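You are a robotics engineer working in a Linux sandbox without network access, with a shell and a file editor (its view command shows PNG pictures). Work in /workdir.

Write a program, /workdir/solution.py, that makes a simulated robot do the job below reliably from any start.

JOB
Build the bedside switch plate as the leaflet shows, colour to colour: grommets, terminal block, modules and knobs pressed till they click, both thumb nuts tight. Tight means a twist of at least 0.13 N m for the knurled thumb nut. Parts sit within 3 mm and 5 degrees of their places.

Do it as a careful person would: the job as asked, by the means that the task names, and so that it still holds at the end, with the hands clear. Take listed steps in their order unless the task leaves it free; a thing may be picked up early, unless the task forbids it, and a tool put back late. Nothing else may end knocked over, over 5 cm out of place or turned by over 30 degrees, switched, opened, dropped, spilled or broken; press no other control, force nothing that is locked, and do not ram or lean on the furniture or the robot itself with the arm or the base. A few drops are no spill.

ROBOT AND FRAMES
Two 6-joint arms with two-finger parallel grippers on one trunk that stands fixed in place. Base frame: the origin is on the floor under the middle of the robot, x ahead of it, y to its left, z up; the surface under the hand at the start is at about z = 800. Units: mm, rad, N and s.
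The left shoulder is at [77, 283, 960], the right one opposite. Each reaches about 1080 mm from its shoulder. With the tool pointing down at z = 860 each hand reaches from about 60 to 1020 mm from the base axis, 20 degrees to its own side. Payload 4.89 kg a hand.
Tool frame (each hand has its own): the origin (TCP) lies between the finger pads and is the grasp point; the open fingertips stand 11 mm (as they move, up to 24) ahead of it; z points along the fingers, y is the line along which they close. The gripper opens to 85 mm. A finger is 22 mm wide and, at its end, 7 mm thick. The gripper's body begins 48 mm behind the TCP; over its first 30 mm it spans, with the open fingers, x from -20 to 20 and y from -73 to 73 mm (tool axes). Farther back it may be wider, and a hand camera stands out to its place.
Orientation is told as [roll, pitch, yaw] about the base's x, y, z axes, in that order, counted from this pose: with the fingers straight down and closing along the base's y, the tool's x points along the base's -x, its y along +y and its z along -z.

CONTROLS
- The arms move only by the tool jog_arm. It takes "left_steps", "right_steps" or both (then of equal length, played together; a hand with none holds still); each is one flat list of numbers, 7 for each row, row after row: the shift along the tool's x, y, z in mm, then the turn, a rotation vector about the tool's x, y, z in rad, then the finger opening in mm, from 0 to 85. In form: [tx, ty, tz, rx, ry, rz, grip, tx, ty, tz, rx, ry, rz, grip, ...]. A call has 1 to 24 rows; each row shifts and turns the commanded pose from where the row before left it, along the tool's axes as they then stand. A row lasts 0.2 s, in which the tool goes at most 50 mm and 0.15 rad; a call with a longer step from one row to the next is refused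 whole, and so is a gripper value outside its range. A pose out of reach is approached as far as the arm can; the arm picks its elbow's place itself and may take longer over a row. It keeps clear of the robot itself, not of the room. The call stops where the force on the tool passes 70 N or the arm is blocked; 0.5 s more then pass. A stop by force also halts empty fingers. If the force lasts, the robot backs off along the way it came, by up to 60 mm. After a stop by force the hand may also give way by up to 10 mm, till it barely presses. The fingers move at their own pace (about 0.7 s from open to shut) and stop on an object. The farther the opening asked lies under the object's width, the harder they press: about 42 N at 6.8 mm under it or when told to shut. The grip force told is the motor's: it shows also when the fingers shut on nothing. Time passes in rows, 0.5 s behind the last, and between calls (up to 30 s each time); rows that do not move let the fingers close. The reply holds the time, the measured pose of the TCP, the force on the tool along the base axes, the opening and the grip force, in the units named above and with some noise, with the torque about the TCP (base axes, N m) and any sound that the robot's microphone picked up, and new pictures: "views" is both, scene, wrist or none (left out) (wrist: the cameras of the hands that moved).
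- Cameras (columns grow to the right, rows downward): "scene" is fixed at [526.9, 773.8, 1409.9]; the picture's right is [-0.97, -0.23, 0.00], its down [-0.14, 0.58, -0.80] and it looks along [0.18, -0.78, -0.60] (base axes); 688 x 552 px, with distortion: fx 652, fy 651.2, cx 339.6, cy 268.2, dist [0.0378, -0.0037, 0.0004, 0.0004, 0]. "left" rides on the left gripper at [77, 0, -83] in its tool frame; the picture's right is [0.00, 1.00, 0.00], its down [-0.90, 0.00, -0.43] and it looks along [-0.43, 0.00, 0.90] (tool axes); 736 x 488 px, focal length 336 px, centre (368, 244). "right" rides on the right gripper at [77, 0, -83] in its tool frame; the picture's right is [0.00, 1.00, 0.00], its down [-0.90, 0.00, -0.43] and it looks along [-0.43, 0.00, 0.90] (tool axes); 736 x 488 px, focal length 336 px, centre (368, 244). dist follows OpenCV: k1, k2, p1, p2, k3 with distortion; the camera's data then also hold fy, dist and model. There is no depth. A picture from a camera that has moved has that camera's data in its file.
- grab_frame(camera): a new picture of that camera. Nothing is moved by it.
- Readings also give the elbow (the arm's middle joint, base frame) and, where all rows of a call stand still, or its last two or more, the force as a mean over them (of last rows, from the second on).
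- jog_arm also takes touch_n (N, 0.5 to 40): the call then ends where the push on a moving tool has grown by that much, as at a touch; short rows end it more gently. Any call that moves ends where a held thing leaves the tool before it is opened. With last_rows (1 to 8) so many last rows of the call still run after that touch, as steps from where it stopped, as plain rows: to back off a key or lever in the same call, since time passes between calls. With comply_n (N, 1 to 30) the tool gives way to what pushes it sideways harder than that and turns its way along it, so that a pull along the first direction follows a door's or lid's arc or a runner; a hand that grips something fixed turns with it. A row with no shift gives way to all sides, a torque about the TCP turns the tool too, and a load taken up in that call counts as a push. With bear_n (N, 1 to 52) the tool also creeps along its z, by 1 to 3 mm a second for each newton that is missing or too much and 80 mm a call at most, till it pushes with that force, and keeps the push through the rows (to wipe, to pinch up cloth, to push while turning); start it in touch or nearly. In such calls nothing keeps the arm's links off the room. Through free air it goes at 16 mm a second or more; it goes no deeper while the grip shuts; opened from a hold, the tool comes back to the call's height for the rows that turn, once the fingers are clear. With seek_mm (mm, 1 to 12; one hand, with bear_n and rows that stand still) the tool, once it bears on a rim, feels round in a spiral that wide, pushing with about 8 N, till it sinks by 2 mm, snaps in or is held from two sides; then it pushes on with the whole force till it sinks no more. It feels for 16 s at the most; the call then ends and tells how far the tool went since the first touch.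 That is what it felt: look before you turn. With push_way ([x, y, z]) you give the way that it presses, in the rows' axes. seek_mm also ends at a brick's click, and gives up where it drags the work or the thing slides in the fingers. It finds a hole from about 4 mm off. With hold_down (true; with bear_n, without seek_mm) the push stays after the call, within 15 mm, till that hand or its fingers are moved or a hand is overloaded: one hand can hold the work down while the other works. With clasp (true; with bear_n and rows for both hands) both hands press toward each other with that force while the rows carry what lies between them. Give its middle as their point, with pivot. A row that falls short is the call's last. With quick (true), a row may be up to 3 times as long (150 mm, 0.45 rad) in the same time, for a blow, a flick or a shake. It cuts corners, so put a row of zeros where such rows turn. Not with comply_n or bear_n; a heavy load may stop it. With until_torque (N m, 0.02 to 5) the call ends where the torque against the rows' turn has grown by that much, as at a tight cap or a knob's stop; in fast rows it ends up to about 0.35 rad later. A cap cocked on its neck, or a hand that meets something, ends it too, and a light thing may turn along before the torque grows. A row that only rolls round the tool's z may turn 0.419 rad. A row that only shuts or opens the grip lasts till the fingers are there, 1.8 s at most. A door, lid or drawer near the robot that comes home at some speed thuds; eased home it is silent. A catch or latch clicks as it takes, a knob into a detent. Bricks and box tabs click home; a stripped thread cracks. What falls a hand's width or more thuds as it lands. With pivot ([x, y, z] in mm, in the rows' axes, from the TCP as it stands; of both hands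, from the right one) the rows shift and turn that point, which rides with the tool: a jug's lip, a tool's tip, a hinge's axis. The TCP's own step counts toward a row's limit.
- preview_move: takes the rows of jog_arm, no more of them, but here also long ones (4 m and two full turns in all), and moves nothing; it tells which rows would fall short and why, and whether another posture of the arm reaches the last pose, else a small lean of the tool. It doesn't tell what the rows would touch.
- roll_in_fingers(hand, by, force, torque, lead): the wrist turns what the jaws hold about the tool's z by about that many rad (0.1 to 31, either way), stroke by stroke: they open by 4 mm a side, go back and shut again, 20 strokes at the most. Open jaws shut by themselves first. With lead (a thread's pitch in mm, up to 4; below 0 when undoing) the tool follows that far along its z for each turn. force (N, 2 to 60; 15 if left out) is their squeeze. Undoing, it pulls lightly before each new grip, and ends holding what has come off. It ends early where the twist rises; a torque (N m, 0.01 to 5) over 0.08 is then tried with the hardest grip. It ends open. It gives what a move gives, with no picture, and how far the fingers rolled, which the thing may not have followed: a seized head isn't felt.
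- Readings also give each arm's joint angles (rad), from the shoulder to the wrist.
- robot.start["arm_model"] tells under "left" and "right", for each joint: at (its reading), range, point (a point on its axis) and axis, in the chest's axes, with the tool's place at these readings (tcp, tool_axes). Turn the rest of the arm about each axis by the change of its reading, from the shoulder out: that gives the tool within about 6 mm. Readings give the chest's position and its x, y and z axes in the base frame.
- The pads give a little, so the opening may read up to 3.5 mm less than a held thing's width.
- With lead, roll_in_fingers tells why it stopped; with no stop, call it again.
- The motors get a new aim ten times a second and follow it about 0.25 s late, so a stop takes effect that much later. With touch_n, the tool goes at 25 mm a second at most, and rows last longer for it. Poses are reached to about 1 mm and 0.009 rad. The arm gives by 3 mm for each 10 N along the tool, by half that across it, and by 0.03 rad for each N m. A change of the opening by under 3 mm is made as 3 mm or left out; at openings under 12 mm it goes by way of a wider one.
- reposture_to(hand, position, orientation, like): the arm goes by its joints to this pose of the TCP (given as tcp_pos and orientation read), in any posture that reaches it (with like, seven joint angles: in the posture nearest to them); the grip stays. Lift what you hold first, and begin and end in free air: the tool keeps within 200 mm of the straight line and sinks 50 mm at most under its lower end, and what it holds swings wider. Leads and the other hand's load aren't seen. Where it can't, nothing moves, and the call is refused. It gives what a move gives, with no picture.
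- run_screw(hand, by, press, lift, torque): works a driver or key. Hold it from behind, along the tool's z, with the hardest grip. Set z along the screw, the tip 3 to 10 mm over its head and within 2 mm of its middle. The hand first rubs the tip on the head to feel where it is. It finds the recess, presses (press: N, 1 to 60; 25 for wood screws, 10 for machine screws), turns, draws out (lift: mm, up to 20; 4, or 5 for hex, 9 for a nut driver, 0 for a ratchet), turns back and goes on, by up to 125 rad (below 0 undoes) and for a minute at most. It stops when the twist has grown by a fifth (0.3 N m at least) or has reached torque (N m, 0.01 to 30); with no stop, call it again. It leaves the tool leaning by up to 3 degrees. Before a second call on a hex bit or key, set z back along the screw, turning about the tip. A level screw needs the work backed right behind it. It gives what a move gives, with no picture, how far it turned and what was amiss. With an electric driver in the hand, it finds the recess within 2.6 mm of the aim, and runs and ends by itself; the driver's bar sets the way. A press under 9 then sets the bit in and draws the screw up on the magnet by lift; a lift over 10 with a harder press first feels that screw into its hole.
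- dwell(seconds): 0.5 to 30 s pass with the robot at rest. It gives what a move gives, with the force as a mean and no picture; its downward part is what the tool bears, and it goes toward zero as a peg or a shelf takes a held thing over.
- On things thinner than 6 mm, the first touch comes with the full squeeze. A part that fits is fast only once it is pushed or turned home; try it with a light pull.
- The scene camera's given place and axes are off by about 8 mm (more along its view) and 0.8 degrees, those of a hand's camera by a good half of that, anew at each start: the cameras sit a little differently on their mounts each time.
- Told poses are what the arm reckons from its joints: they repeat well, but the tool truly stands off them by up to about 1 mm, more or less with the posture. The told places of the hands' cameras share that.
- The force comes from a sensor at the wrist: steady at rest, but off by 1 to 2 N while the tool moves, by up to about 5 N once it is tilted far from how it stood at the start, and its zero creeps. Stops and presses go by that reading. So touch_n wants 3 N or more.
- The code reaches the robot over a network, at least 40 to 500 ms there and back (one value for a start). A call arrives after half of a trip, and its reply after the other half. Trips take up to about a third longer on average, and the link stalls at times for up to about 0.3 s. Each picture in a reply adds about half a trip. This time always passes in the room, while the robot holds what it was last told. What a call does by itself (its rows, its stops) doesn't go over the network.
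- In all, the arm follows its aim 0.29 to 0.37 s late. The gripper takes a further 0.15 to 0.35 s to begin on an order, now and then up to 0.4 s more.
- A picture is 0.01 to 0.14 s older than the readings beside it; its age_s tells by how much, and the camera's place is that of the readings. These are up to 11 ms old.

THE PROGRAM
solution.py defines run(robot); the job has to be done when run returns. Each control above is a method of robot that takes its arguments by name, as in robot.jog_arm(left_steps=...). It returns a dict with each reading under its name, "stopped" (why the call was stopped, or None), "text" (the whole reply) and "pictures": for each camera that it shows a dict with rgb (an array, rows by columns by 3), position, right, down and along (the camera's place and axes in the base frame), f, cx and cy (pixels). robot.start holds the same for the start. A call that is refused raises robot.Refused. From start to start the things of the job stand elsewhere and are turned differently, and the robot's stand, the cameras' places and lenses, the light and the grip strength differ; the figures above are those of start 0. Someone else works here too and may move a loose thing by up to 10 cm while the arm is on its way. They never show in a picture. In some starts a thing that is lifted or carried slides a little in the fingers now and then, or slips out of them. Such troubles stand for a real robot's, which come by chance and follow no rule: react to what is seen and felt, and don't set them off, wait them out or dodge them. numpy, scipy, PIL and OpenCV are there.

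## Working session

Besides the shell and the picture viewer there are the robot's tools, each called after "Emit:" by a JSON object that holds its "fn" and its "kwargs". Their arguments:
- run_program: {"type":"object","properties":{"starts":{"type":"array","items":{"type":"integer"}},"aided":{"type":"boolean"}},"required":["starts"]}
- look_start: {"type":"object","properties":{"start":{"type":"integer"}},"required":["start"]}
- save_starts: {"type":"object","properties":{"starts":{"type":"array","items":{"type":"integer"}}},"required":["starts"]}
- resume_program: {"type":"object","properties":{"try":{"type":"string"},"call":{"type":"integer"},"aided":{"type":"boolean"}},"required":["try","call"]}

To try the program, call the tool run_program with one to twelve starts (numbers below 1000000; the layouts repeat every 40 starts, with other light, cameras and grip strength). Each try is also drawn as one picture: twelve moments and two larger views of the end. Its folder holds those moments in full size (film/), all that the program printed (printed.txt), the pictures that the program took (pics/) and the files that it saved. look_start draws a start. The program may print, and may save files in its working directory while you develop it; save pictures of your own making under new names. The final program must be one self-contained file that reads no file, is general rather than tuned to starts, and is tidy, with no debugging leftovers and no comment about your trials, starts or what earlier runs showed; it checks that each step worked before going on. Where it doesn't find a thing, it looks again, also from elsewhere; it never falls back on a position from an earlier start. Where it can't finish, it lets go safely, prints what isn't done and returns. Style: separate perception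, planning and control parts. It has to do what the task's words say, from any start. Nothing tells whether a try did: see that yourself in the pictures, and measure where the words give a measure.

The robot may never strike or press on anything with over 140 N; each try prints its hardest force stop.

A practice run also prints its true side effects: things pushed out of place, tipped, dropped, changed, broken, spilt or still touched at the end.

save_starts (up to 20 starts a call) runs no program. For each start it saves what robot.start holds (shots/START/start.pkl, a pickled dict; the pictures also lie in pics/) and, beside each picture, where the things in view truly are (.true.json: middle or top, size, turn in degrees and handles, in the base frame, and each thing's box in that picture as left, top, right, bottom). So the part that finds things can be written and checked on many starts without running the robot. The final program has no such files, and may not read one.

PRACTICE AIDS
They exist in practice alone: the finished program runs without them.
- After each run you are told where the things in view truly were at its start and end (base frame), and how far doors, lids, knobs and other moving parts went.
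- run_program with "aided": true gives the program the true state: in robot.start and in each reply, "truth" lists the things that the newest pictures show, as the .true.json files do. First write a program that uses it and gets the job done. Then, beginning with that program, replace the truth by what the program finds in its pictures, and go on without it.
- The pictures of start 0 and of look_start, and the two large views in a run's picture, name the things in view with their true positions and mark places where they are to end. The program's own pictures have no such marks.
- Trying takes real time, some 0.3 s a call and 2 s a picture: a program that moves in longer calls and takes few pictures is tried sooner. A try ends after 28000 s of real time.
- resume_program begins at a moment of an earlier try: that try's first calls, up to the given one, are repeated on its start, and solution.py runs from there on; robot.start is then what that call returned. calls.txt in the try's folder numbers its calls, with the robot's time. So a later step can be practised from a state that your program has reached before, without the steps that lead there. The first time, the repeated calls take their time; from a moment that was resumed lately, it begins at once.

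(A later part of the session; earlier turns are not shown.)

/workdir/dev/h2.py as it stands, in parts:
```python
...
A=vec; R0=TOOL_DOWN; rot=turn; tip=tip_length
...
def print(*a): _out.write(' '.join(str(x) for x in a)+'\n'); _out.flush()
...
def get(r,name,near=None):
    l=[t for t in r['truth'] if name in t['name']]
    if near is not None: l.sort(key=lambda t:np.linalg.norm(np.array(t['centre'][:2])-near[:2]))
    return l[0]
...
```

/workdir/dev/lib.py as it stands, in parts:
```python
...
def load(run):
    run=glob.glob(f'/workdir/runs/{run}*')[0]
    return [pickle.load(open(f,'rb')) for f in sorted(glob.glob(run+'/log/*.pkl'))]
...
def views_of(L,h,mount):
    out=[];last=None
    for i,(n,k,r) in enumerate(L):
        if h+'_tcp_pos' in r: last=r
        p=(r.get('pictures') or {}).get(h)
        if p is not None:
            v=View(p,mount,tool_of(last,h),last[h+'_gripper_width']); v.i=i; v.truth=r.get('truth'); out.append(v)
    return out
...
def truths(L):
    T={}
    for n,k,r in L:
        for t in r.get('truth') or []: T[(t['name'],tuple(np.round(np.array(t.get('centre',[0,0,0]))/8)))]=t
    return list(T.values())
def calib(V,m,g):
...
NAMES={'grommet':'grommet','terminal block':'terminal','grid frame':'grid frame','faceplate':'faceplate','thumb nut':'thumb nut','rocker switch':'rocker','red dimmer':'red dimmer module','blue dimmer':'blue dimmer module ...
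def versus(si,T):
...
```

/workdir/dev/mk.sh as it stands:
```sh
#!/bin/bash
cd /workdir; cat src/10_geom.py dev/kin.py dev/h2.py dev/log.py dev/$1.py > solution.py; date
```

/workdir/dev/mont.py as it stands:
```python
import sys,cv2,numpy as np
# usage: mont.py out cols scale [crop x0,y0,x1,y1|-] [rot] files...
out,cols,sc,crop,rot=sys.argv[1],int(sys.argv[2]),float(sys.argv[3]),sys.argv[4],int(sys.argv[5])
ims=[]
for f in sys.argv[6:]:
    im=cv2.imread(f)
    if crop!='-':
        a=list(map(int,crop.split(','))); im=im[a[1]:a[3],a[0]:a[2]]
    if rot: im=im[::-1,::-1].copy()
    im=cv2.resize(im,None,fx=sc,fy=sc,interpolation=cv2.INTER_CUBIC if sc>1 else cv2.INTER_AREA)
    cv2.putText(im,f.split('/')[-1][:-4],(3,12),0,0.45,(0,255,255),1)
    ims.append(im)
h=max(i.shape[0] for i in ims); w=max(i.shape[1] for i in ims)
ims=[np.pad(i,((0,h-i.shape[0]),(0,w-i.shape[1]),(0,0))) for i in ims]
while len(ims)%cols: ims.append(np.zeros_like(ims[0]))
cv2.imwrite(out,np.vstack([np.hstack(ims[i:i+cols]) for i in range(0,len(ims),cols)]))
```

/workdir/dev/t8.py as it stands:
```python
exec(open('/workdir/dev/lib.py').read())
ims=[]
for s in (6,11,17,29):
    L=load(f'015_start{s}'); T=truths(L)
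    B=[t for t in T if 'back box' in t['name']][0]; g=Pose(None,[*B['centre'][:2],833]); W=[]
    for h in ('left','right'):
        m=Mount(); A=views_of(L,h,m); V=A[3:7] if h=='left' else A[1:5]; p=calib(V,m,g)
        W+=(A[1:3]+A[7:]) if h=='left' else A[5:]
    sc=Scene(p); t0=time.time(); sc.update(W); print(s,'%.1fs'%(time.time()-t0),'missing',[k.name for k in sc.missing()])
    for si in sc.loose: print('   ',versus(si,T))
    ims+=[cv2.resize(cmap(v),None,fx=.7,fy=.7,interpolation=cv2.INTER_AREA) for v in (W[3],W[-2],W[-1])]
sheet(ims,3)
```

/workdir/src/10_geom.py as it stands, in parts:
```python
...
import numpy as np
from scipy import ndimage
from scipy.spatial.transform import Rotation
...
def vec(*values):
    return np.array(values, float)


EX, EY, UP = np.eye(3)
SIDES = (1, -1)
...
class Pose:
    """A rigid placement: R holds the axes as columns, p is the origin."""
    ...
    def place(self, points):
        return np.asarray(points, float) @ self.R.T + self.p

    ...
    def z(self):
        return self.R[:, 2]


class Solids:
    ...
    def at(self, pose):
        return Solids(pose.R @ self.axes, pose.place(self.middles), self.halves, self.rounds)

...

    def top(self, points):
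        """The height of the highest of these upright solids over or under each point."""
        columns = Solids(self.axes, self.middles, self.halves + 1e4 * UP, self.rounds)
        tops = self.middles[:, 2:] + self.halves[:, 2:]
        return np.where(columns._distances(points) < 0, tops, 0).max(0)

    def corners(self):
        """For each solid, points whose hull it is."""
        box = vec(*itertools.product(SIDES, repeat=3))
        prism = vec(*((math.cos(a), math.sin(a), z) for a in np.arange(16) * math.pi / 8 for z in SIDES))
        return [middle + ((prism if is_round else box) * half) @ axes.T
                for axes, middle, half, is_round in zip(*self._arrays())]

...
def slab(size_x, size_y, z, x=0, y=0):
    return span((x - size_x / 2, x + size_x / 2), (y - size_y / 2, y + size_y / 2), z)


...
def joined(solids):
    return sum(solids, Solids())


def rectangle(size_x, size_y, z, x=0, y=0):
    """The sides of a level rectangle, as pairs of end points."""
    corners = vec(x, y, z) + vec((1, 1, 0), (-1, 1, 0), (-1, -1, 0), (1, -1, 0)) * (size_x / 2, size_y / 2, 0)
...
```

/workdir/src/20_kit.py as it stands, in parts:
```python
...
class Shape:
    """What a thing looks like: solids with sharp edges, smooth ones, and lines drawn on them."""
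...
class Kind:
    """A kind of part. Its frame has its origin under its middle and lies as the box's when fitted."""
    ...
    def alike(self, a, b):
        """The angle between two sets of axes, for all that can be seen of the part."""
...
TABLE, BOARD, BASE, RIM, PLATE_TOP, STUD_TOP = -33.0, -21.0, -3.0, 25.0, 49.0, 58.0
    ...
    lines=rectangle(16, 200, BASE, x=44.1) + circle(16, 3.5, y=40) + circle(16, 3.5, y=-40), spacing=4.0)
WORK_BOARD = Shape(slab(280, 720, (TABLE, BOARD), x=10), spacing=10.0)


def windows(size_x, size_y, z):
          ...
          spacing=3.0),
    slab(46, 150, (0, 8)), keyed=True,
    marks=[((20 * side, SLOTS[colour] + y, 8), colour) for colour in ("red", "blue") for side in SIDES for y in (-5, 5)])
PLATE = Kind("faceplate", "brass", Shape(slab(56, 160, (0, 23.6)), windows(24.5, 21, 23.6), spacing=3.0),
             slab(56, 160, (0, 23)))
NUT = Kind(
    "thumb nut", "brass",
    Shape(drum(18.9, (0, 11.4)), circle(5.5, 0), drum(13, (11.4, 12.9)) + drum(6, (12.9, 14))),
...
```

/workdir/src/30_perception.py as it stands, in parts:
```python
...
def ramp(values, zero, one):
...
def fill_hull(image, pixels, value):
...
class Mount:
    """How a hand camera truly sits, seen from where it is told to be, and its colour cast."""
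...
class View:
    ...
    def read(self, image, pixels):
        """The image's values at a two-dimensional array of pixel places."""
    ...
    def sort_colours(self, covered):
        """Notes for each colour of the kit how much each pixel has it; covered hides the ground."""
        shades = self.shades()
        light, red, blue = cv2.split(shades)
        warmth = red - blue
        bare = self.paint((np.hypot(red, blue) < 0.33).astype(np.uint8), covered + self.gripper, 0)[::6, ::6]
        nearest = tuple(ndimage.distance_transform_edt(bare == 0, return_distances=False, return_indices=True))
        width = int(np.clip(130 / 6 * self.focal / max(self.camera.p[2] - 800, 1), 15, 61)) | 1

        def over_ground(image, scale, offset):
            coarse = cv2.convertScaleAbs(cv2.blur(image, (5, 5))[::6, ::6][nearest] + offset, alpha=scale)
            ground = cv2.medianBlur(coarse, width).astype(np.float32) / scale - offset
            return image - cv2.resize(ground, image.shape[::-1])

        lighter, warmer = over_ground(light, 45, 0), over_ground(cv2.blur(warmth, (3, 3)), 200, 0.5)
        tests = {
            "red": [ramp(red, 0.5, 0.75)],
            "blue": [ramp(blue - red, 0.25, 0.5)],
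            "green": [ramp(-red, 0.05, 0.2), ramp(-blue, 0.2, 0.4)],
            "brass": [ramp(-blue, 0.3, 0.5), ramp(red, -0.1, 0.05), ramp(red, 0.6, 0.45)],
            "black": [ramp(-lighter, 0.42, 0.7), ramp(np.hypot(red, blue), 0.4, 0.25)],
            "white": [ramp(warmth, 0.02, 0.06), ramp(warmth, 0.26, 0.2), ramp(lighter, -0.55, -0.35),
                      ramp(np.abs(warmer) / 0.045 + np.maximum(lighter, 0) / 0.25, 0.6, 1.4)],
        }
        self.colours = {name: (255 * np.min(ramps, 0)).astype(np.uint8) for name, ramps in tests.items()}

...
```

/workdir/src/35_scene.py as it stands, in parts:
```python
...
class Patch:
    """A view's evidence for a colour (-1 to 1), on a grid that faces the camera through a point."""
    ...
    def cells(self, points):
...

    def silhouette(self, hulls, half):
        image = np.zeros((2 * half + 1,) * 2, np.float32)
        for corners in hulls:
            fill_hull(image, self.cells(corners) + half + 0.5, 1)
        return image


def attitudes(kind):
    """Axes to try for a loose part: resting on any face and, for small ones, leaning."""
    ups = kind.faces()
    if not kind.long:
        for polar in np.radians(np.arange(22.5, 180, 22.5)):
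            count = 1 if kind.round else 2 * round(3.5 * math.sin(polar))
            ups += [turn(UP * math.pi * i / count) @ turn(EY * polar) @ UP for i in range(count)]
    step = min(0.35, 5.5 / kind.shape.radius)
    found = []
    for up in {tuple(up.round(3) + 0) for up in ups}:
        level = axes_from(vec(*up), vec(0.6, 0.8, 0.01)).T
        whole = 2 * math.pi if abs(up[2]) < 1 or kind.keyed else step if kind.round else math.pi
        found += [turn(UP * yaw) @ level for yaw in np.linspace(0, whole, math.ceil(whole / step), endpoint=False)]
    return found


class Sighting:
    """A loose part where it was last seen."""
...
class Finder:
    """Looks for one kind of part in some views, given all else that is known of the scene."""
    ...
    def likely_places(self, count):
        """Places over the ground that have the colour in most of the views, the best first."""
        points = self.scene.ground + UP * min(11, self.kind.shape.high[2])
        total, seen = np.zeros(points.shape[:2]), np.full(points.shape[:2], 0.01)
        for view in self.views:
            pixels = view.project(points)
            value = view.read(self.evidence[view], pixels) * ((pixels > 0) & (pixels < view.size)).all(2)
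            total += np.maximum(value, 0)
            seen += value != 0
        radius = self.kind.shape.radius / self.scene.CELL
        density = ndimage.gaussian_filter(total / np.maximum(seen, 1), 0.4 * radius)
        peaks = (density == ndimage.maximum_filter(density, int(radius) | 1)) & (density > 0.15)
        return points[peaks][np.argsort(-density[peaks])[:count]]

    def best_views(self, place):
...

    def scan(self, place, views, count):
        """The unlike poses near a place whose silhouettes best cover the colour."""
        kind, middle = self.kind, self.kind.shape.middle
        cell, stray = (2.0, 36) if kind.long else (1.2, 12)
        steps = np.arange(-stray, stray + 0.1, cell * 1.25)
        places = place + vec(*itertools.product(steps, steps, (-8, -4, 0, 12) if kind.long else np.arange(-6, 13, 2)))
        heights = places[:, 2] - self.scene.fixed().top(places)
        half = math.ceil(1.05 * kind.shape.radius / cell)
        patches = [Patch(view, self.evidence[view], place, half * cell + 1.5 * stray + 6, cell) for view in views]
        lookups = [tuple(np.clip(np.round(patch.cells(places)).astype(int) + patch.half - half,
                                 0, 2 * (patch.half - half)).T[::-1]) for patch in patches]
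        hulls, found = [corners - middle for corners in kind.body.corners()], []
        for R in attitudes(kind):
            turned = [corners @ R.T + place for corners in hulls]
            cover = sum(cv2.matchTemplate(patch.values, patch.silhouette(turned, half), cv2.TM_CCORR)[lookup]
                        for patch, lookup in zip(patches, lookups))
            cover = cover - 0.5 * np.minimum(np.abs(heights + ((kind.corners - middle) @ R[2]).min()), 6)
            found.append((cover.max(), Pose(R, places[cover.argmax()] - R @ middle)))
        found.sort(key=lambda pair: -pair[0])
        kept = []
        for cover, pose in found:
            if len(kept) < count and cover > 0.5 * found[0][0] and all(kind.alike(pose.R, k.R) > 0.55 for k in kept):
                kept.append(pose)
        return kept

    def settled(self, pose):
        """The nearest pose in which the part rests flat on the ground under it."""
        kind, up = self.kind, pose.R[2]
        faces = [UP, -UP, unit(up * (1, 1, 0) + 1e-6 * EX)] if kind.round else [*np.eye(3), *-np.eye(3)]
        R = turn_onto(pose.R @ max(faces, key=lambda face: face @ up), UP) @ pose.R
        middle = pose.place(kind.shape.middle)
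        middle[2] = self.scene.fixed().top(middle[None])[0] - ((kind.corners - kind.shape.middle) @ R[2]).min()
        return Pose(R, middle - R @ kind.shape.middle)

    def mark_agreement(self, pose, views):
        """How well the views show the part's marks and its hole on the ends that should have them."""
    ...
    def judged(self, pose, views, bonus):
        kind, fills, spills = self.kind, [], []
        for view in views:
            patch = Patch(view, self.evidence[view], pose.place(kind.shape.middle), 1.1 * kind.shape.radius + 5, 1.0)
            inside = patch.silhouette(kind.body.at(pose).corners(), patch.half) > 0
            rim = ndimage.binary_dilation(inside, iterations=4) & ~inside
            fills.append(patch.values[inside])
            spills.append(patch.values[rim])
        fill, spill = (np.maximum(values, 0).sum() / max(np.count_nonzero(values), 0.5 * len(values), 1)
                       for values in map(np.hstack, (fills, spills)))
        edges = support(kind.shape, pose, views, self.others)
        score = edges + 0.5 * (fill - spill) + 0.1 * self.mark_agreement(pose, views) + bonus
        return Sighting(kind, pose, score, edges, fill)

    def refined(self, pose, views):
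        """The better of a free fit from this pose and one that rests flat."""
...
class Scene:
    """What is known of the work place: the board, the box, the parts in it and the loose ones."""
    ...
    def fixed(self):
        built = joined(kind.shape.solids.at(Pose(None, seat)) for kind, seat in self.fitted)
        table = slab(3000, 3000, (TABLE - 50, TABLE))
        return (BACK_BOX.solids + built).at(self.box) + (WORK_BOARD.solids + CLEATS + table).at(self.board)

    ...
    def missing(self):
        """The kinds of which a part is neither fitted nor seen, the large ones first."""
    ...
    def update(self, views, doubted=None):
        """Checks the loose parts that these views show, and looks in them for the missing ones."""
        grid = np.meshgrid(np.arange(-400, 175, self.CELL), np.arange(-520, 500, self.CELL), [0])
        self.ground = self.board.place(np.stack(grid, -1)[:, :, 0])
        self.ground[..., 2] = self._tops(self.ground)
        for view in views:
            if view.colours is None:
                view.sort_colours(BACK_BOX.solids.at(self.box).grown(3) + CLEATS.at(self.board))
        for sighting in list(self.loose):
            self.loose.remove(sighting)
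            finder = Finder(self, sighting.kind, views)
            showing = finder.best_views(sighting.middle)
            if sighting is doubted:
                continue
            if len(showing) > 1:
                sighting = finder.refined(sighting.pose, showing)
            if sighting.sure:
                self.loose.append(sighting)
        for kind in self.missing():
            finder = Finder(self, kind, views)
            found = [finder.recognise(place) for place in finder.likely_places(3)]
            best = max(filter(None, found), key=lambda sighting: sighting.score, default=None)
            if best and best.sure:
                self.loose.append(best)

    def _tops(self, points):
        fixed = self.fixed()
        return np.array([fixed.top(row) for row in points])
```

View /workdir/pics/m.png

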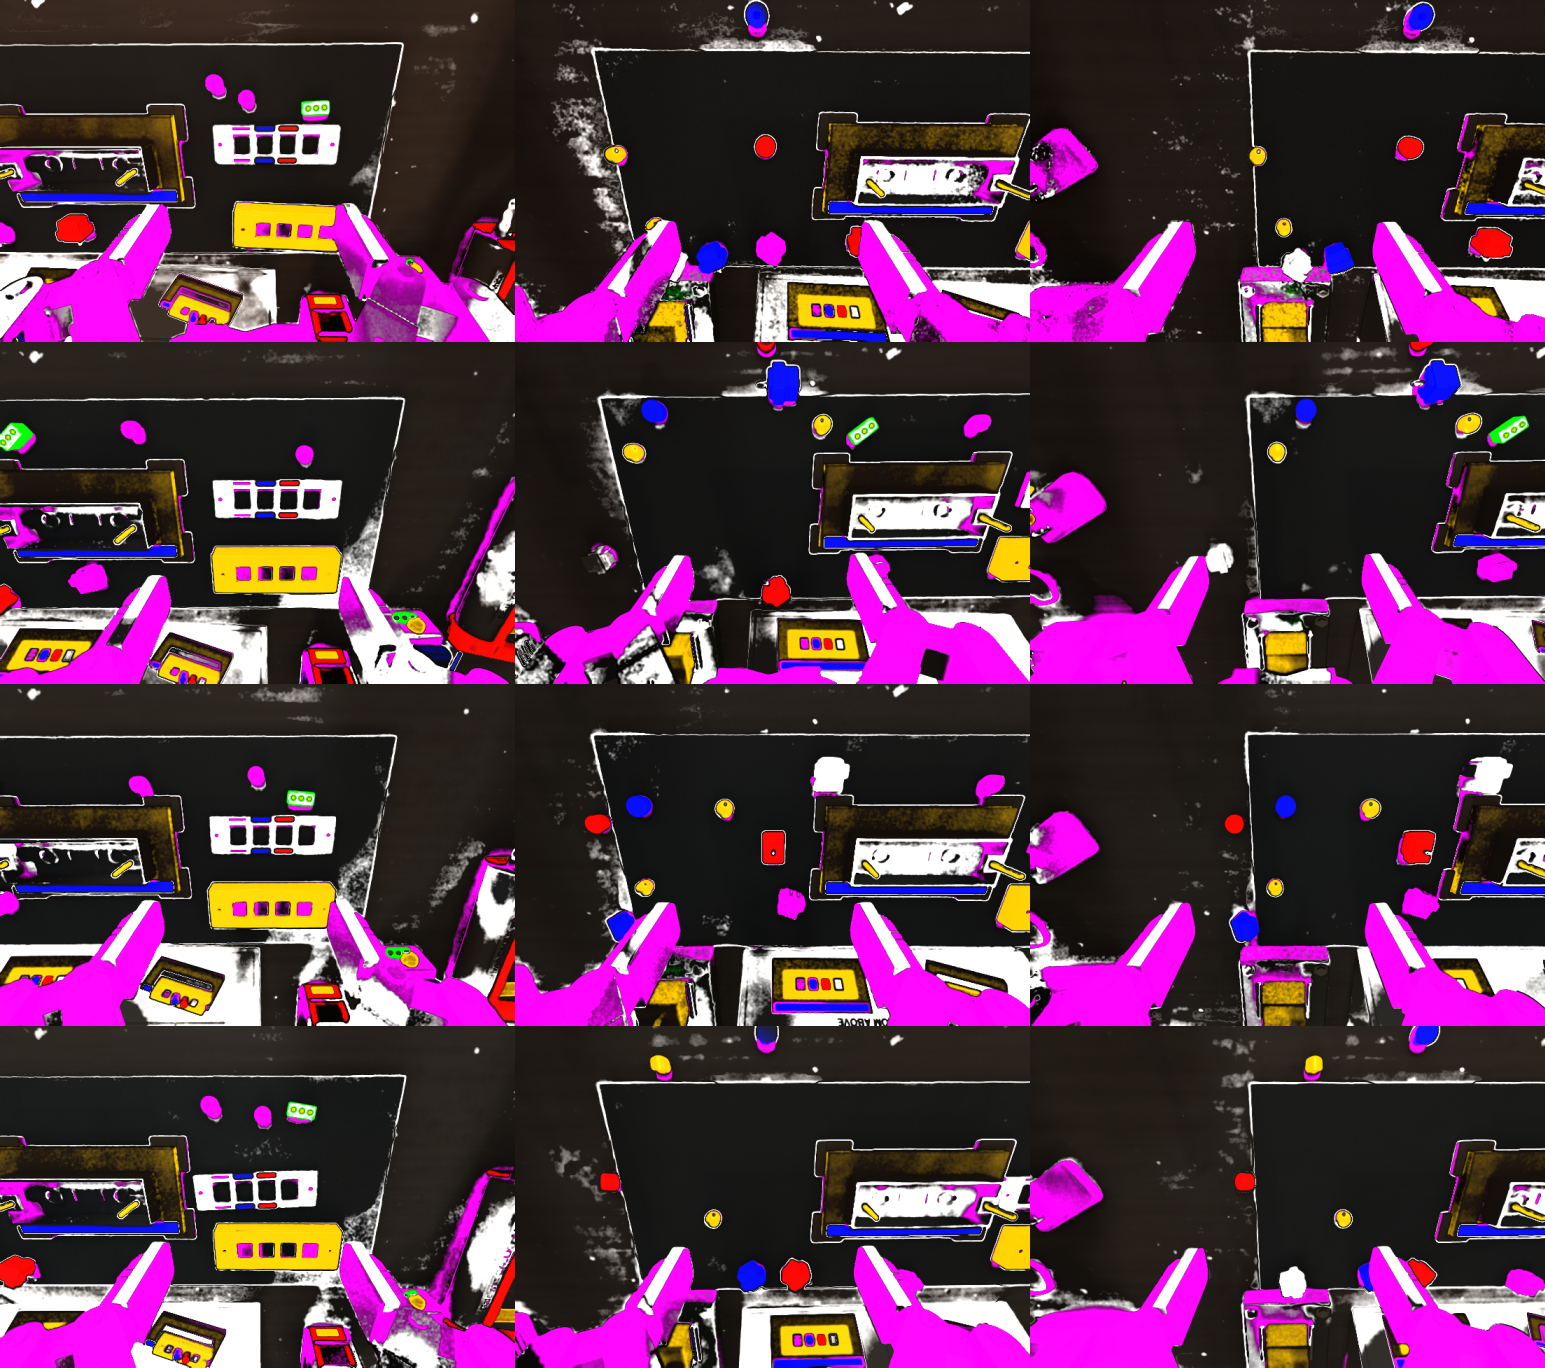

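```bash
cd /workdir && python3 - <<'E'
s=open('src/20_kit.py').read()
s=s.replace('''    slab(46, 150, (0, 8)), keyed=True,
''','''    slab(46, 150, (0, 8)), keyed=True,
    body=joined([slab(46, 22, (0, 8), y=64 * side) for side in SIDES] + [slab(46, 7, (4, 8), y=y) for y in (-28, 0, 28)]
                + [slab(4, 106, (4, 8), x=15.5 * side) for side in SIDES]),
''')
s=s.replace('''PLATE = Kind("faceplate", "brass", Shape(slab(56, 160, (0, 23.6)), windows(24.5, 21, 23.6), spacing=3.0),
             slab(56, 160, (0, 23)))''','''PLATE = Kind(
    "faceplate", "brass",
    Shape(slab(56, 160, (0, 23.6)), windows(24.5, 21, 23.6) + rectangle(50, 154, 0), spacing=3.0),
    slab(56, 160, (0, 23)))''')
s=s.replace('''WORK_BOARD = Shape(slab(280, 720, (TABLE, BOARD), x=10), spacing=10.0)
''','''WORK_BOARD = Shape(slab(280, 720, (TABLE, BOARD), x=10), spacing=10.0)
TABLE_TOP = slab(3000, 3000, (TABLE - 50, TABLE))
''')
open('src/20_kit.py','w').write(s)
s=open('src/30_perception.py').read()
s=s.replace('''ramp(warmth, 0.26, 0.2), ramp(lighter, -0.55, -0.35),
''','''ramp(warmth, 0.26, 0.2), ramp(lighter, -0.65, -0.45),
                      ramp(np.abs(red + blue), 0.25, 0.15),
''')
open('src/30_perception.py','w').write(s)
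s=open('src/10_geom.py').read()
a=s.index("    def top(self, points):"); b=s.index("    def corners(self):")
s=s[:a]+'''    def top(self, points):
        """The height of the highest of these upright solids over or under each point."""
        tops = np.zeros(points.shape[:-1])
        for axes, middle, half in zip(self.axes, self.middles, self.halves):
            covers = (np.abs((points - middle) @ axes[:, :2]) < half[:2]).all(-1)
            tops = np.maximum(tops, covers * (middle[2] + half[2]))
        return tops

'''+s[b:]
open('src/10_geom.py','w').write(s)
s=open('src/35_scene.py').read()
a=s.index("    def _tops(")
s=s[:a].rstrip()+"\n"
s=s.replace("self._tops(self.ground)","self.fixed().top(self.ground)").replace("np.arange(-400, 175, self.CELL), np.arange(-520, 500, self.CELL)","np.arange(-400, 156, self.CELL), np.arange(-500, 480, self.CELL)")
s=s.replace('''        table = slab(3000, 3000, (TABLE - 50, TABLE))
''','').replace("CLEATS + table","CLEATS + TABLE_TOP")
s=s.replace('''        score = edges + 0.5 * (fill - spill) + 0.1 * self.mark_agreement(pose, views) + bonus
''','''        score = edges + 0.5 * (fill - spill) + 0.1 * self.mark_agreement(pose, views) + bonus
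        score += 0.05 * (pose.z[2] > 0.95)
''')
open('src/35_scene.py','w').write(s)
E
python3 -m cProfile -s cumtime dev/t8.py > /tmp/o.txt; grep -E "BAD|missing" /tmp/o.txt; grep -A32 "cumulative" /tmp/o.txt | cut -c1-150
```

```text
6 24.4s missing ['blue knob', 'thumb nut']
    grid frame     sc 0.99 e 0.68 f 0.75 tilt 180 (  0) d [-0.5 -0.9  0.5] BAD
    terminal block sc 1.00 e 0.61 f 0.74 tilt 180 (  0) d [-0.6 -1.1  0.8] BAD
    thumb nut      sc 0.90 e 0.43 f 0.70 tilt  90 (  0) d [0.2 3.1 2. ] BAD
11 25.5s missing ['rocker switch', 'thumb nut', 'thumb nut']
    grid frame     sc 0.77 e 0.45 f 0.64 tilt   2 (  0) d [-2.6 -7.   9.7] BAD
    red dimmer     sc 0.88 e 0.43 f 0.82 tilt  90 ( 90) d [ 3.3  0.3 -3.2] BAD
    red knob       sc 1.11 e 0.61 f 0.85 tilt  44 (  0) d [2.9 4.2 6.8] BAD
17 27.2s missing ['thumb nut', 'thumb nut']
    grid frame     sc 0.77 e 0.44 f 0.70 tilt   3 (  0) d [ 1.5  7.  -6.5] BAD
29 28.3s missing ['grid frame', 'thumb nut', 'thumb nut']
    rocker switch  sc 0.98 e 0.53 f 0.89 tilt  90 ( 90) d [ 2.5  1.9 -2.2] BAD
    terminal block sc 0.83 e 0.45 f 0.70 tilt  90 (  0) d [-1.5  0.7  1.4] BAD
    red knob       sc 0.92 e 0.47 f 0.83 tilt  57 ( 47) d [ 0.3  0.2 -2.9] BAD
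        8    0.000    0.000    0.000    0.000 35_scene.py:209(missing)
        4    0.000    0.000    0.000    0.000 enum.py:1461(_missing_)
       28    0.000    0.000    0.000    0.000 _collections.py:20(__missing__)
        1    0.000    0.000    0.000    0.000 _internal.py:253(_missing_ctypes)
       13    0.000    0.000    0.000    0.000 {function FreezableDefaultDict.__missing__ at 0x7ff44e783560}
   Ordered by: cumulative time

   ncalls  tottime  percall  cumtime  percall filename:lineno(function)
    399/1    0.005    0.000  119.057  119.057 {built-in method builtins.exec}
        1    0.005    0.005  119.057  119.057 t8.py:1(<module>)
        4    0.004    0.001  105.329   26.332 35_scene.py:216(update)
      111    0.030    0.000  102.810    0.926 35_scene.py:175(recognise)
      111    1.578    0.014   85.170    0.767 35_scene.py:96(scan)
    58088    0.350    0.000   82.279    0.001 {built-in method builtins.sum}
   219516    1.906    0.000   81.666    0.000 35_scene.py:110(<genexpr>)
   162292   68.771    0.000   68.771    0.000 {matchTemplate}
      809    0.704    0.001   21.642    0.027 30_perception.py:175(fit)
      509    0.014    0.000   17.468    0.034 35_scene.py:164(refined)
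     9718    0.212    0.000   14.701    0.002 30_perception.py:127(__init__)
    20890    2.812    0.000   11.832    0.001 10_geom.py:146(hide)
     9964    0.014    0.000   11.599    0.001 30_perception.py:188(<genexpr>)
   164471    1.199    0.000   11.216    0.000 35_scene.py:25(silhouette)
        8    0.005    0.001   11.191    1.399 <string>:41(calib)
   458584   10.219    0.000   10.219    0.000 {method 'reduce' of 'numpy.ufunc' objects}
    11172    0.133    0.000    8.593    0.001 30_perception.py:65(shows)
   527624    1.888    0.000    6.632    0.000 30_perception.py:24(fill_hull)
     9718    0.409    0.000    5.678    0.001 20_kit.py:33(edges)
      192    1.543    0.008    5.560    0.029 30_perception.py:148(best_shift)
      761    0.073    0.000    5.498    0.007 35_scene.py:149(judged)
     9910    2.706    0.000    4.646    0.000 30_perception.py:115(edge_power)
      785    0.012    0.000    3.473    0.004 35_scene.py:3(support)
   521401    2.133    0.000    3.415    0.000 35_scene.py:21(cells)
    78648    0.047    0.000    2.817    0.000 {method 'min' of 'numpy.ndarray' objects}
    80749    0.047    0.000    2.814    0.000 {method 'max' of 'numpy.ndarray' objects}
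    78648    0.025    0.000    2.771    0.000 _methods.py:45(_amin)
    80749    0.025    0.000    2.768    0.000 _methods.py:41(_amax)
    13749    0.430    0.000    2.269    0.000 30_perception.py:70(read)
  1129845    0.478    0.000    2.174    0.000 fromnumeric.py:51(_wrapfunc)
```

```bash
cd /workdir && python3 - <<'E'
s=open('src/10_geom.py').read()
s=s.replace("from scipy import ndimage","from scipy import fft, ndimage")
open('src/10_geom.py','w').write(s)
s=open('src/35_scene.py').read()
a=s.index("    def silhouette(self"); b=s.index("def attitudes(")
s=s[:a]+'''    def silhouettes(self, hulls):
        """One image for each pose; hulls holds, for each solid, its corners in all the poses."""
        images = np.zeros((len(hulls[0]), *self.values.shape), np.float32)
        for corners in hulls:
            for image, pixels in zip(images, self.cells(corners) + self.half + 0.5):
                fill_hull(image, pixels, 1)
        return images

    def cover(self, hulls, places):
        """The evidence that each pose's silhouette covers when it is shifted to each place."""
        size = (fft.next_fast_len(2 * self.half + 1, True),) * 2
        sums = fft.irfft2(fft.rfft2(self.silhouettes(hulls), size).conj() * fft.rfft2(self.values, size), size)
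        columns, rows = np.round(self.cells(places)).astype(int).T % size[0]
        return sums[:, rows, columns] * self.cell ** 2


'''+s[b:]
a=s.index("    def scan(self"); b=s.index("    def settled(")
s=s[:a]+'''    def scan(self, place, views, count):
        """The unlike poses near a place whose silhouettes best cover the colour."""
        kind, middle = self.kind, self.kind.shape.middle
        cell, stray = (2.0, 28) if kind.long else (1.3, 12)
        steps = np.arange(-stray, stray + 0.1, max(cell, 1.5))
        places = place + vec(*itertools.product(steps, steps, np.arange(-6, 13, 3)))
        heights = (places[:, 2] - self.scene.fixed().top(places)).astype(np.float32)
        patches = [Patch(view, self.evidence[view], place, kind.shape.radius + stray, cell) for view in views]
        found = []
        for turns in np.array_split(attitudes(kind), 8):
            turned = [(corners - middle) @ turns.transpose(0, 2, 1) + place for corners in kind.body.corners()]
            resting = -((kind.corners - middle) @ turns[:, 2].T).min(0).astype(np.float32)
            cover = sum(patch.cover(turned, places) for patch in patches)
            cover -= 0.15 * kind.shape.radius * np.minimum(np.abs(heights - resting[:, None]), 6)
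            found += [(row.max(), Pose(R, places[row.argmax()] - R @ middle)) for R, row in zip(turns, cover)]
        found.sort(key=lambda pair: -pair[0])
        kept = []
        for cover, pose in found:
            if len(kept) < count and cover > 0.6 * found[0][0] and all(kind.alike(pose.R, k.R) > 0.55 for k in kept):
                kept.append(pose)
        return kept

'''+s[b:]
s=s.replace("patch.silhouette(kind.body.at(pose).corners(), patch.half) > 0","patch.silhouettes([corners[None] for corners in kind.body.at(pose).corners()])[0] > 0")
s=s.replace("    return found\n\n\nclass Sighting","    return np.array(found)\n\n\nclass Sighting")
s=s.replace("points = self.scene.ground + UP * min(11, self.kind.shape.high[2])","points = self.scene.ground + UP * min(11, self.kind.shape.high[2])")
open('src/35_scene.py','w').write(s)
E
cat > dev/t9.py <<'E'
exec(open('/workdir/dev/lib.py').read())
ims=[];lab=[]
for s,kinds in ((17,(NUT,FRAME)),(29,(NUT,FRAME,BLOCK))):
    L=load(f'015_start{s}'); T=truths(L)
    B=[t for t in T if 'back box' in t['name']][0]; g=Pose(None,[*B['centre'][:2],833]); W=[]
    for h in ('left','right'):
        m=Mount(); A=views_of(L,h,m); V=A[3:7] if h=='left' else A[1:5]; p=calib(V,m,g)
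        W+=(A[1:3]+A[7:]) if h=='left' else A[5:]
    sc=Scene(p); t0=time.time(); sc.update(W); print(s,'%.1fs'%(time.time()-t0),'missing',[k.name for k in sc.missing()])
    for kind in kinds:
        sc.loose=[x for x in sc.loose if x.kind is not kind]
        f=Finder(sc,kind,W); print(kind.name,[t['centre'] for t in T if NAMES[kind.name] in t['name']])
        for pl in f.likely_places(4):
            V=f.best_views(pl); print('  place',pl,[v.i for v in V])
            if not V: continue
            R=[f.refined(q,V) for q in f.scan(pl,V,6)]
            for r in sorted(R,key=lambda r:-r.score)[:3]: print('      ',versus(r,T),'marks %.2f'%f.mark_agreement(r.pose,V))
E
python3 dev/t9.py
```

```text
17 7.6s missing ['thumb nut', 'thumb nut']
thumb nut [[750.0, -292.0, 819.0], [648.0, -181.0, 819.0]]
  place [ 748.66 -289.04  821.45] [33, 31, 4]
       thumb nut      sc 0.74 e 0.32 f 0.75 tilt 106 (  0) d [-1.7  0.7 -2.2] BAD marks 0.69
       thumb nut      sc 0.72 e 0.29 f 0.72 tilt 105 (  0) d [ 0.6 -0.7 -3.4] BAD marks 0.91
       thumb nut      sc 0.70 e 0.26 f 0.68 tilt  90 (  0) d [-2.   4.   0.9] BAD marks 0.91
  place [ 647.3  -180.45  821.45] [31, 33, 29]
       thumb nut      sc 0.68 e 0.30 f 0.74 tilt  76 (  0) d [-0.3  1.4 -2.3] BAD marks 0.50
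       thumb nut      sc 0.65 e 0.27 f 0.74 tilt  73 (  0) d [ 0.3  1.1 -1.3] BAD marks 0.44
       thumb nut      sc 0.63 e 0.25 f 0.75 tilt  90 (  0) d [-0.3  0.9  0.2] BAD marks 0.00
grid frame [[680.0, 265.0, 816.0]]
  place [680.19 311.37 818.45] [17, 15, 2]
       grid frame     sc 0.72 e 0.50 f 0.49 tilt   0 (  0) d [-0.1 28.2  0. ] BAD marks 0.00
       grid frame     sc 0.62 e 0.50 f 0.49 tilt   0 (  0) d [-0.1 28.2  0. ] BAD marks -1.00
       grid frame     sc 0.38 e 0.27 f 0.57 tilt  85 (  0) d [-12.5  21.4 -15.7] BAD marks 0.00
  place [679.64 218.37 818.45] [17, 29, 15]
       grid frame     sc 0.26 e 0.16 f 0.44 tilt  93 (  0) d [-16.1 -47.5  16.9] BAD marks 0.00
  place [857.38 343.33 806.47] [4, 17]
  place [855.12 -40.66 806.47] [29, 15, 4]
       grid frame     sc 0.32 e 0.25 f 0.52 tilt 171 (  0) d [ 200.2 -279.3  -13.1] BAD marks 0.00
       grid frame     sc 0.32 e 0.25 f 0.52 tilt 171 (  0) d [ 200.2 -279.3  -13.1] BAD marks 0.00
       grid frame     sc 0.25 e 0.24 f 0.51 tilt   9 (  0) d [ 201.4 -279.1  -14.3] BAD marks -1.00
29 8.0s missing ['grid frame', 'thumb nut', 'thumb nut']
thumb nut [[731.0, -156.0, 819.0], [551.0, -199.0, 809.0]]
  place [ 729.27 -151.17  822.85] [30, 32, 15]
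       thumb nut      sc 0.68 e 0.24 f 0.68 tilt  90 (  0) d [-2.6  2.7  1.5] BAD marks 0.83
       thumb nut      sc 0.67 e 0.29 f 0.62 tilt  90 (  0) d [-0.4  6.   2.1] BAD marks 0.84
       thumb nut      sc 0.61 e 0.29 f 0.75 tilt  69 (  0) d [ 0.8  0.8 -1.8] BAD marks -0.37
  place [ 552.44 -196.86  810.85] [32, 30, 4]
       thumb nut      sc 0.77 e 0.34 f 0.82 tilt  90 ( 90) d [0.2 0.4 0.3]  marks 0.00
       thumb nut      sc 0.77 e 0.34 f 0.80 tilt  90 ( 90) d [2.3 0.4 0.3]  marks 0.00
       thumb nut      sc 0.70 e 0.29 f 0.79 tilt  90 ( 90) d [ 2.5 -0.2  0.2]  marks 0.00
grid frame [[699.0, 287.0, 816.0]]
  place [853.09 410.31 807.85] [4, 17, 2]
  place [697.38 334.71 819.85] [17, 15, 28]
  place [700.76 238.72 819.85] [17, 15, 28]
terminal block [[606.0, 337.0, 819.0]]
  place [604.38 334.35 822.85] [17, 15, 28]
       terminal block sc 0.98 e 0.45 f 0.71 tilt   0 (  0) d [-1.5  0.4  1.8]  marks 1.00
       terminal block sc 0.83 e 0.45 f 0.70 tilt  90 (  0) d [-1.5  0.7  1.4] BAD marks 0.00
       terminal block sc 0.81 e 0.49 f 0.73 tilt 157 (  0) d [-1.8 -2.   9. ] BAD marks 0.00
```

```bash
cd /workdir && cat > dev/t10.py <<'E'
import json,collections,numpy as np,pickle
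np.set_printoptions(suppress=True,linewidth=200,precision=0)
D=collections.defaultdict(list); BX={}
for s in range(40):
    T=[t for c in ('scene','left','right') for t in json.load(open(f'shots/{s}/pics/000_{c}.true.json'))['things']]
    B=[t for t in T if 'back box' in t['name']]
    G=[t for t in T if t['name']=='glue gun switch']
    if not B: print('nobox',s,[(t['name'],t['centre']) for t in T if 'board' in t['name'] or 'ram' in t['name']][:2]); continue
    B=np.array([*B[0]['centre'][:2],800]); BX[s]=B[:2].tolist()
    for t in T:
        if 'centre' in t: D[t['name']].append([*(t['centre']-B),*t.get('size',[0,0,0]),t.get('yaw',0),t.get('tilt',0)])
for n,l in D.items():
    l=np.array(l); print('%-30s'%n[:30],len(l),l.min(0),l.max(0))
print(BX)
m=pickle.load(open('shots/0/start.pkl','rb'))['arm_model']
for h in m: print(h,m[h] if h in('left','right') else '')
E
python3 dev/t10.py; python3 tab2.py | grep -A1 -E "thumb nut|knob" | tr '|' '\n' | grep -vE "t0 *$" | tr '\n' '|' | cut -c1-2000
```

```text
nobox 0 [('grey grid frame', [730.0, 315.0, 816.0]), ('arbor press ram', [975.0, -230.0, 990.0])]
nobox 5 [('grey grid frame', [730.0, 215.0, 816.0]), ('arbor press ram', [975.0, -330.0, 990.0])]
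nobox 7 [('grey grid frame', [787.0, 186.0, 816.0]), ('grey grid frame', [787.0, 186.0, 816.0])]
nobox 9 [('grey grid frame', [830.0, 365.0, 816.0]), ('grey grid frame', [830.0, 365.0, 816.0])]
nobox 10 [('grey grid frame', [780.0, 365.0, 816.0]), ('grey grid frame', [780.0, 365.0, 816.0])]
nobox 12 [('grey grid frame', [780.0, 315.0, 816.0]), ('grey grid frame', [780.0, 315.0, 816.0])]
nobox 13 [('grey grid frame', [830.0, 265.0, 816.0]), ('grey grid frame', [830.0, 265.0, 816.0])]
nobox 15 [('grey grid frame', [880.0, 315.0, 816.0]), ('grey grid frame', [880.0, 315.0, 816.0])]
nobox 16 [('grey grid frame', [680.0, 215.0, 816.0]), ('grey grid frame', [680.0, 215.0, 816.0])]
nobox 18 [('grey grid frame', [830.0, 215.0, 816.0]), ('grey grid frame', [830.0, 215.0, 816.0])]
nobox 19 [('grey grid frame', [677.0, 335.0, 816.0]), ('grey grid frame', [677.0, 335.0, 816.0])]
nobox 20 [('grey grid frame', [780.0, 265.0, 816.0]), ('grey grid frame', [780.0, 265.0, 816.0])]
nobox 21 [('grey grid frame', [730.0, 315.0, 816.0]), ('grey grid frame', [730.0, 315.0, 816.0])]
nobox 23 [('grey grid frame', [730.0, 265.0, 816.0]), ('grey grid frame', [730.0, 265.0, 816.0])]
nobox 24 [('grey grid frame', [730.0, 315.0, 816.0]), ('arbor press ram', [975.0, -230.0, 990.0])]
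nobox 28 [('grey grid frame', [671.0, 261.0, 816.0]), ('arbor press ram', [925.0, -280.0, 990.0])]
nobox 29 [('grey grid frame', [699.0, 287.0, 816.0]), ('grey grid frame', [699.0, 287.0, 816.0])]
nobox 33 [('grey grid frame', [730.0, 315.0, 816.0]), ('grey grid frame', [730.0, 315.0, 816.0])]
nobox 36 [('grey grid frame', [580.0, 365.0, 816.0]), ('arbor press ram', [825.0, -180.0, 990.0])]
nobox 38 [('grey grid frame', [830.0, 265.0, 816.0]), ('grey grid frame', [830.0, 265.0, 816.0])]
grey grid frame                60 [-20.  18.  16. 150.  46.   8. -92.   0.] [110. 225.  16. 150.  46.   8. -87.   0.]
brass faceplate                60 [ 41. 176.  24. 160.  56.  24. -97.   0.] [110. 258.  24. 160.  56.  24.  98.   0.]
rubber cable grommet           120 [ -99.  -63.   20.   19.   19.   16. -172.    0.] [-51. 284.  20.  19.  19.  16. 179.   0.]
earth terminal block           60 [ -99.  -64.   19.   30.   14.   15. -148.    0.] [-39. 268.  19.  30.  14.  15. 120.   0.]
rocker switch module           60 [ -92. -413.   12.   24.   34.   32. -172.   90.] [ 135. -106.   24.   24.   34.   32.  175.   90.]
red dimmer module              60 [ -23. -167.   24.   24.   34.   44. -170.    0.] [137.  79.  34.  24.  34.  44. 179.  90.]
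blue dimmer module             60 [-140. -381.   13.   24.   34.   44. -168.   90.] [ 131. -125.   24.   24.   34.   44.  179.  120.]
charger module                 60 [ -21. -170.   24.   24.   34.   32. -174.   90.] [136.  45.  24.  24.  34.  32. 140.  90.]
knurled thumb nut              120 [-178. -354.    7.   19.   19.   14. -176.    0.] [125. -73.  19.  19.  19.  14. 172. 180.]
red dimmer knob                60 [-186. -380.    8.   22.   22.   16. -179.    0.] [ -22. -172.   20.   22.   22.   16.  125.   90.]
blue dimmer knob               60 [-174. -383.    8.   22.   22.   16. -179.    0.] [  -5. -186.   20.   22.   22.   16.  175.  180.]
drill driver chuck             30 [ 87. 420. 207.   0.   0.   0.   0.   0.] [ 87. 420. 207.   0.   0.   0.   0.   0.]
mounted steel back box         60 [  0.   0.  51. 210. 110.  79. -90.   0.] [  0.   0.  51. 210. 110.  79. -90.   0.]
switch kit board               39 [ 10.   0.  10. 720. 280.  20. -90.   0.] [ 10.   0.  10. 720. 280.  20. -90.   0.]
glue gun switch                9 [   0. -610.  149.    0.    0.    0.    0.    0.] [   0. -610.  149.    0.    0.    0.    0.    0.]
glue gun trigger               9 [  -9. -595.   85.    0.    0.    0.    0.    0.] [  -9. -595.   85.    0.    0.    0.    0.    0.]
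arbor press ram                6 [ 225. -320.  190.    0.    0.    0.    0.    0.] [ 225. -320.  190.    0.    0.    0.    0.    0.]
fluted dowel                   3 [ 225. -320.   82.    0.    0.    0.    0.    0.] [ 225. -320.   82.    0.    0.    0.    0.    0.]
{1: [850.0, 40.0], 2: [700.0, 40.0], 3: [750.0, -10.0], 4: [850.0, -60.0], 6: [800.0, 90.0], 8: [700.0, 40.0], 11: [750.0, -10.0], 14: [800.0, 40.0], 17: [700.0, 40.0], 22: [850.0, 40.0], 25: [800.0, -10.0], 26: [800.0, 140.0], 27: [800.0, -10.0], 30: [750.0, 90.0], 31: [850.0, -60.0], 32: [800.0, 90.0], 34: [800.0, -10.0], 35: [800.0, 40.0], 37: [800.0, 90.0], 39: [800.0, 140.0]}
left {'at': [-0.12479, -0.07645, 0.0, 1.65073, 1.57429, 1.5708, -0.12374], 'range': [[-2.96706, 2.96706], [-1.65806, 1.95477], [0.0, 0.0], [0.03491, 2.86234], [-1.15192, 4.76475], [-2.96706, 2.96706], [-3.05433, 3.05433]], 'point': [[60.0, 420.0, 0.0], [77.2, 283.1, 0.0], [77.2, 283.1, 0.0], [28.7, 409.0, 423.8], [417.6, 457.8, 422.4], [433.4, 331.8, 422.4], [532.6, 344.3, 322.4]], 'axis': [[0.0, 0.0, -1.0], [-0.1245, 0.9922, 0.0], [0.0, 0.0, 0.0], [-0.1245, 0.9922, 0.0], [0.1245, -0.9922, 0.0], [0.9922, 0.1245, -0.0001], [0.0001, 0.0, 1.0]], 'slides': [False, False, False, False, False, False, False], 'tcp': [532.6, 344.3, 180.3], 'tool_axes': [[-1.0, -0.0012, 0.0001], [-0.0012, 1.0, 0.0], [-0.0001, 0.0, -1.0]]}
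right {'at': [0.02758, 0.27524, 0.0, 1.4666, 1.74079, 1.56975, 0.02688], 'range': [[-2.96706, 2.96706], [-1.65806, 1.95477], [0.0, 0.0], [0.03491, 2.86234], [-1.15192, 4.76475], [-2.96706, 2.96706], [-3.05433, 3.05433]], 'point': [[60.0, -420.0, 0.0], [56.2, -282.1, 0.0], [56.2, -282.1, 0.0], [175.3, -409.8, 409.0], [561.4, -399.2, 342.3], [557.9, -272.2, 342.3], [657.7, -269.4, 242.2]], 'axis': [[0.0, 0.0, 1.0], [-0.0276, 0.9996, 0.0], [0.0, 0.0, 0.0], [-0.0276, 0.9996, 0.0], [0.0276, -0.9996, 0.0], [-0.9996, -0.0276, 0.0011], [-0.0012, 0.001, -1.0]], 'slides': [False, False, False, False, False, False, False], 'tcp': [657.6, -269.2, 100.1], 'tool_axes': [[-1.0, -0.0007, 0.0012], [-0.0007, 1.0, 0.001], [-0.0012, 0.001, -1.0]]}
## blue dimmer knob 40| 6:639,-96,808 y44 t180 | 14:632,-236,808 y-98 t180 | 15:864,-285,811 y-156 t90 | 16:555,-299,811 y-88 t90 | 22:689,-267,808 y175 t180 | 24:694,-295,811 y176 t90 | 31:697,-328,811 y98 t88 |--|## knurled thumb nut 80|0:604,-63,809 y90 t90 | 1:702,-121,809 y-82 t89 | 8:542,-172,807 y-165 t180 | 9:810,-247,807 y44 t180 | 14:647,-136,807 y-59 t180 | 29:551,-199,809 y-88 t90 | 37:650,-48,809 y92 t88 |## red dimmer knob 40| 1:699,-270,811 y94 t90 | 23:717,-348,811 y-7 t90 | 29:682,-282,813 y-54 t47 |
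```

```bash
cd /workdir && python3 dev/mont.py pics/m.png 2 0.9 - 0 shots/36/pics/000_scene.png shots/15/pics/000_scene.png shots/36/pics/000_left.png shots/15/pics/000_right.png
```

```text
(no output)
```

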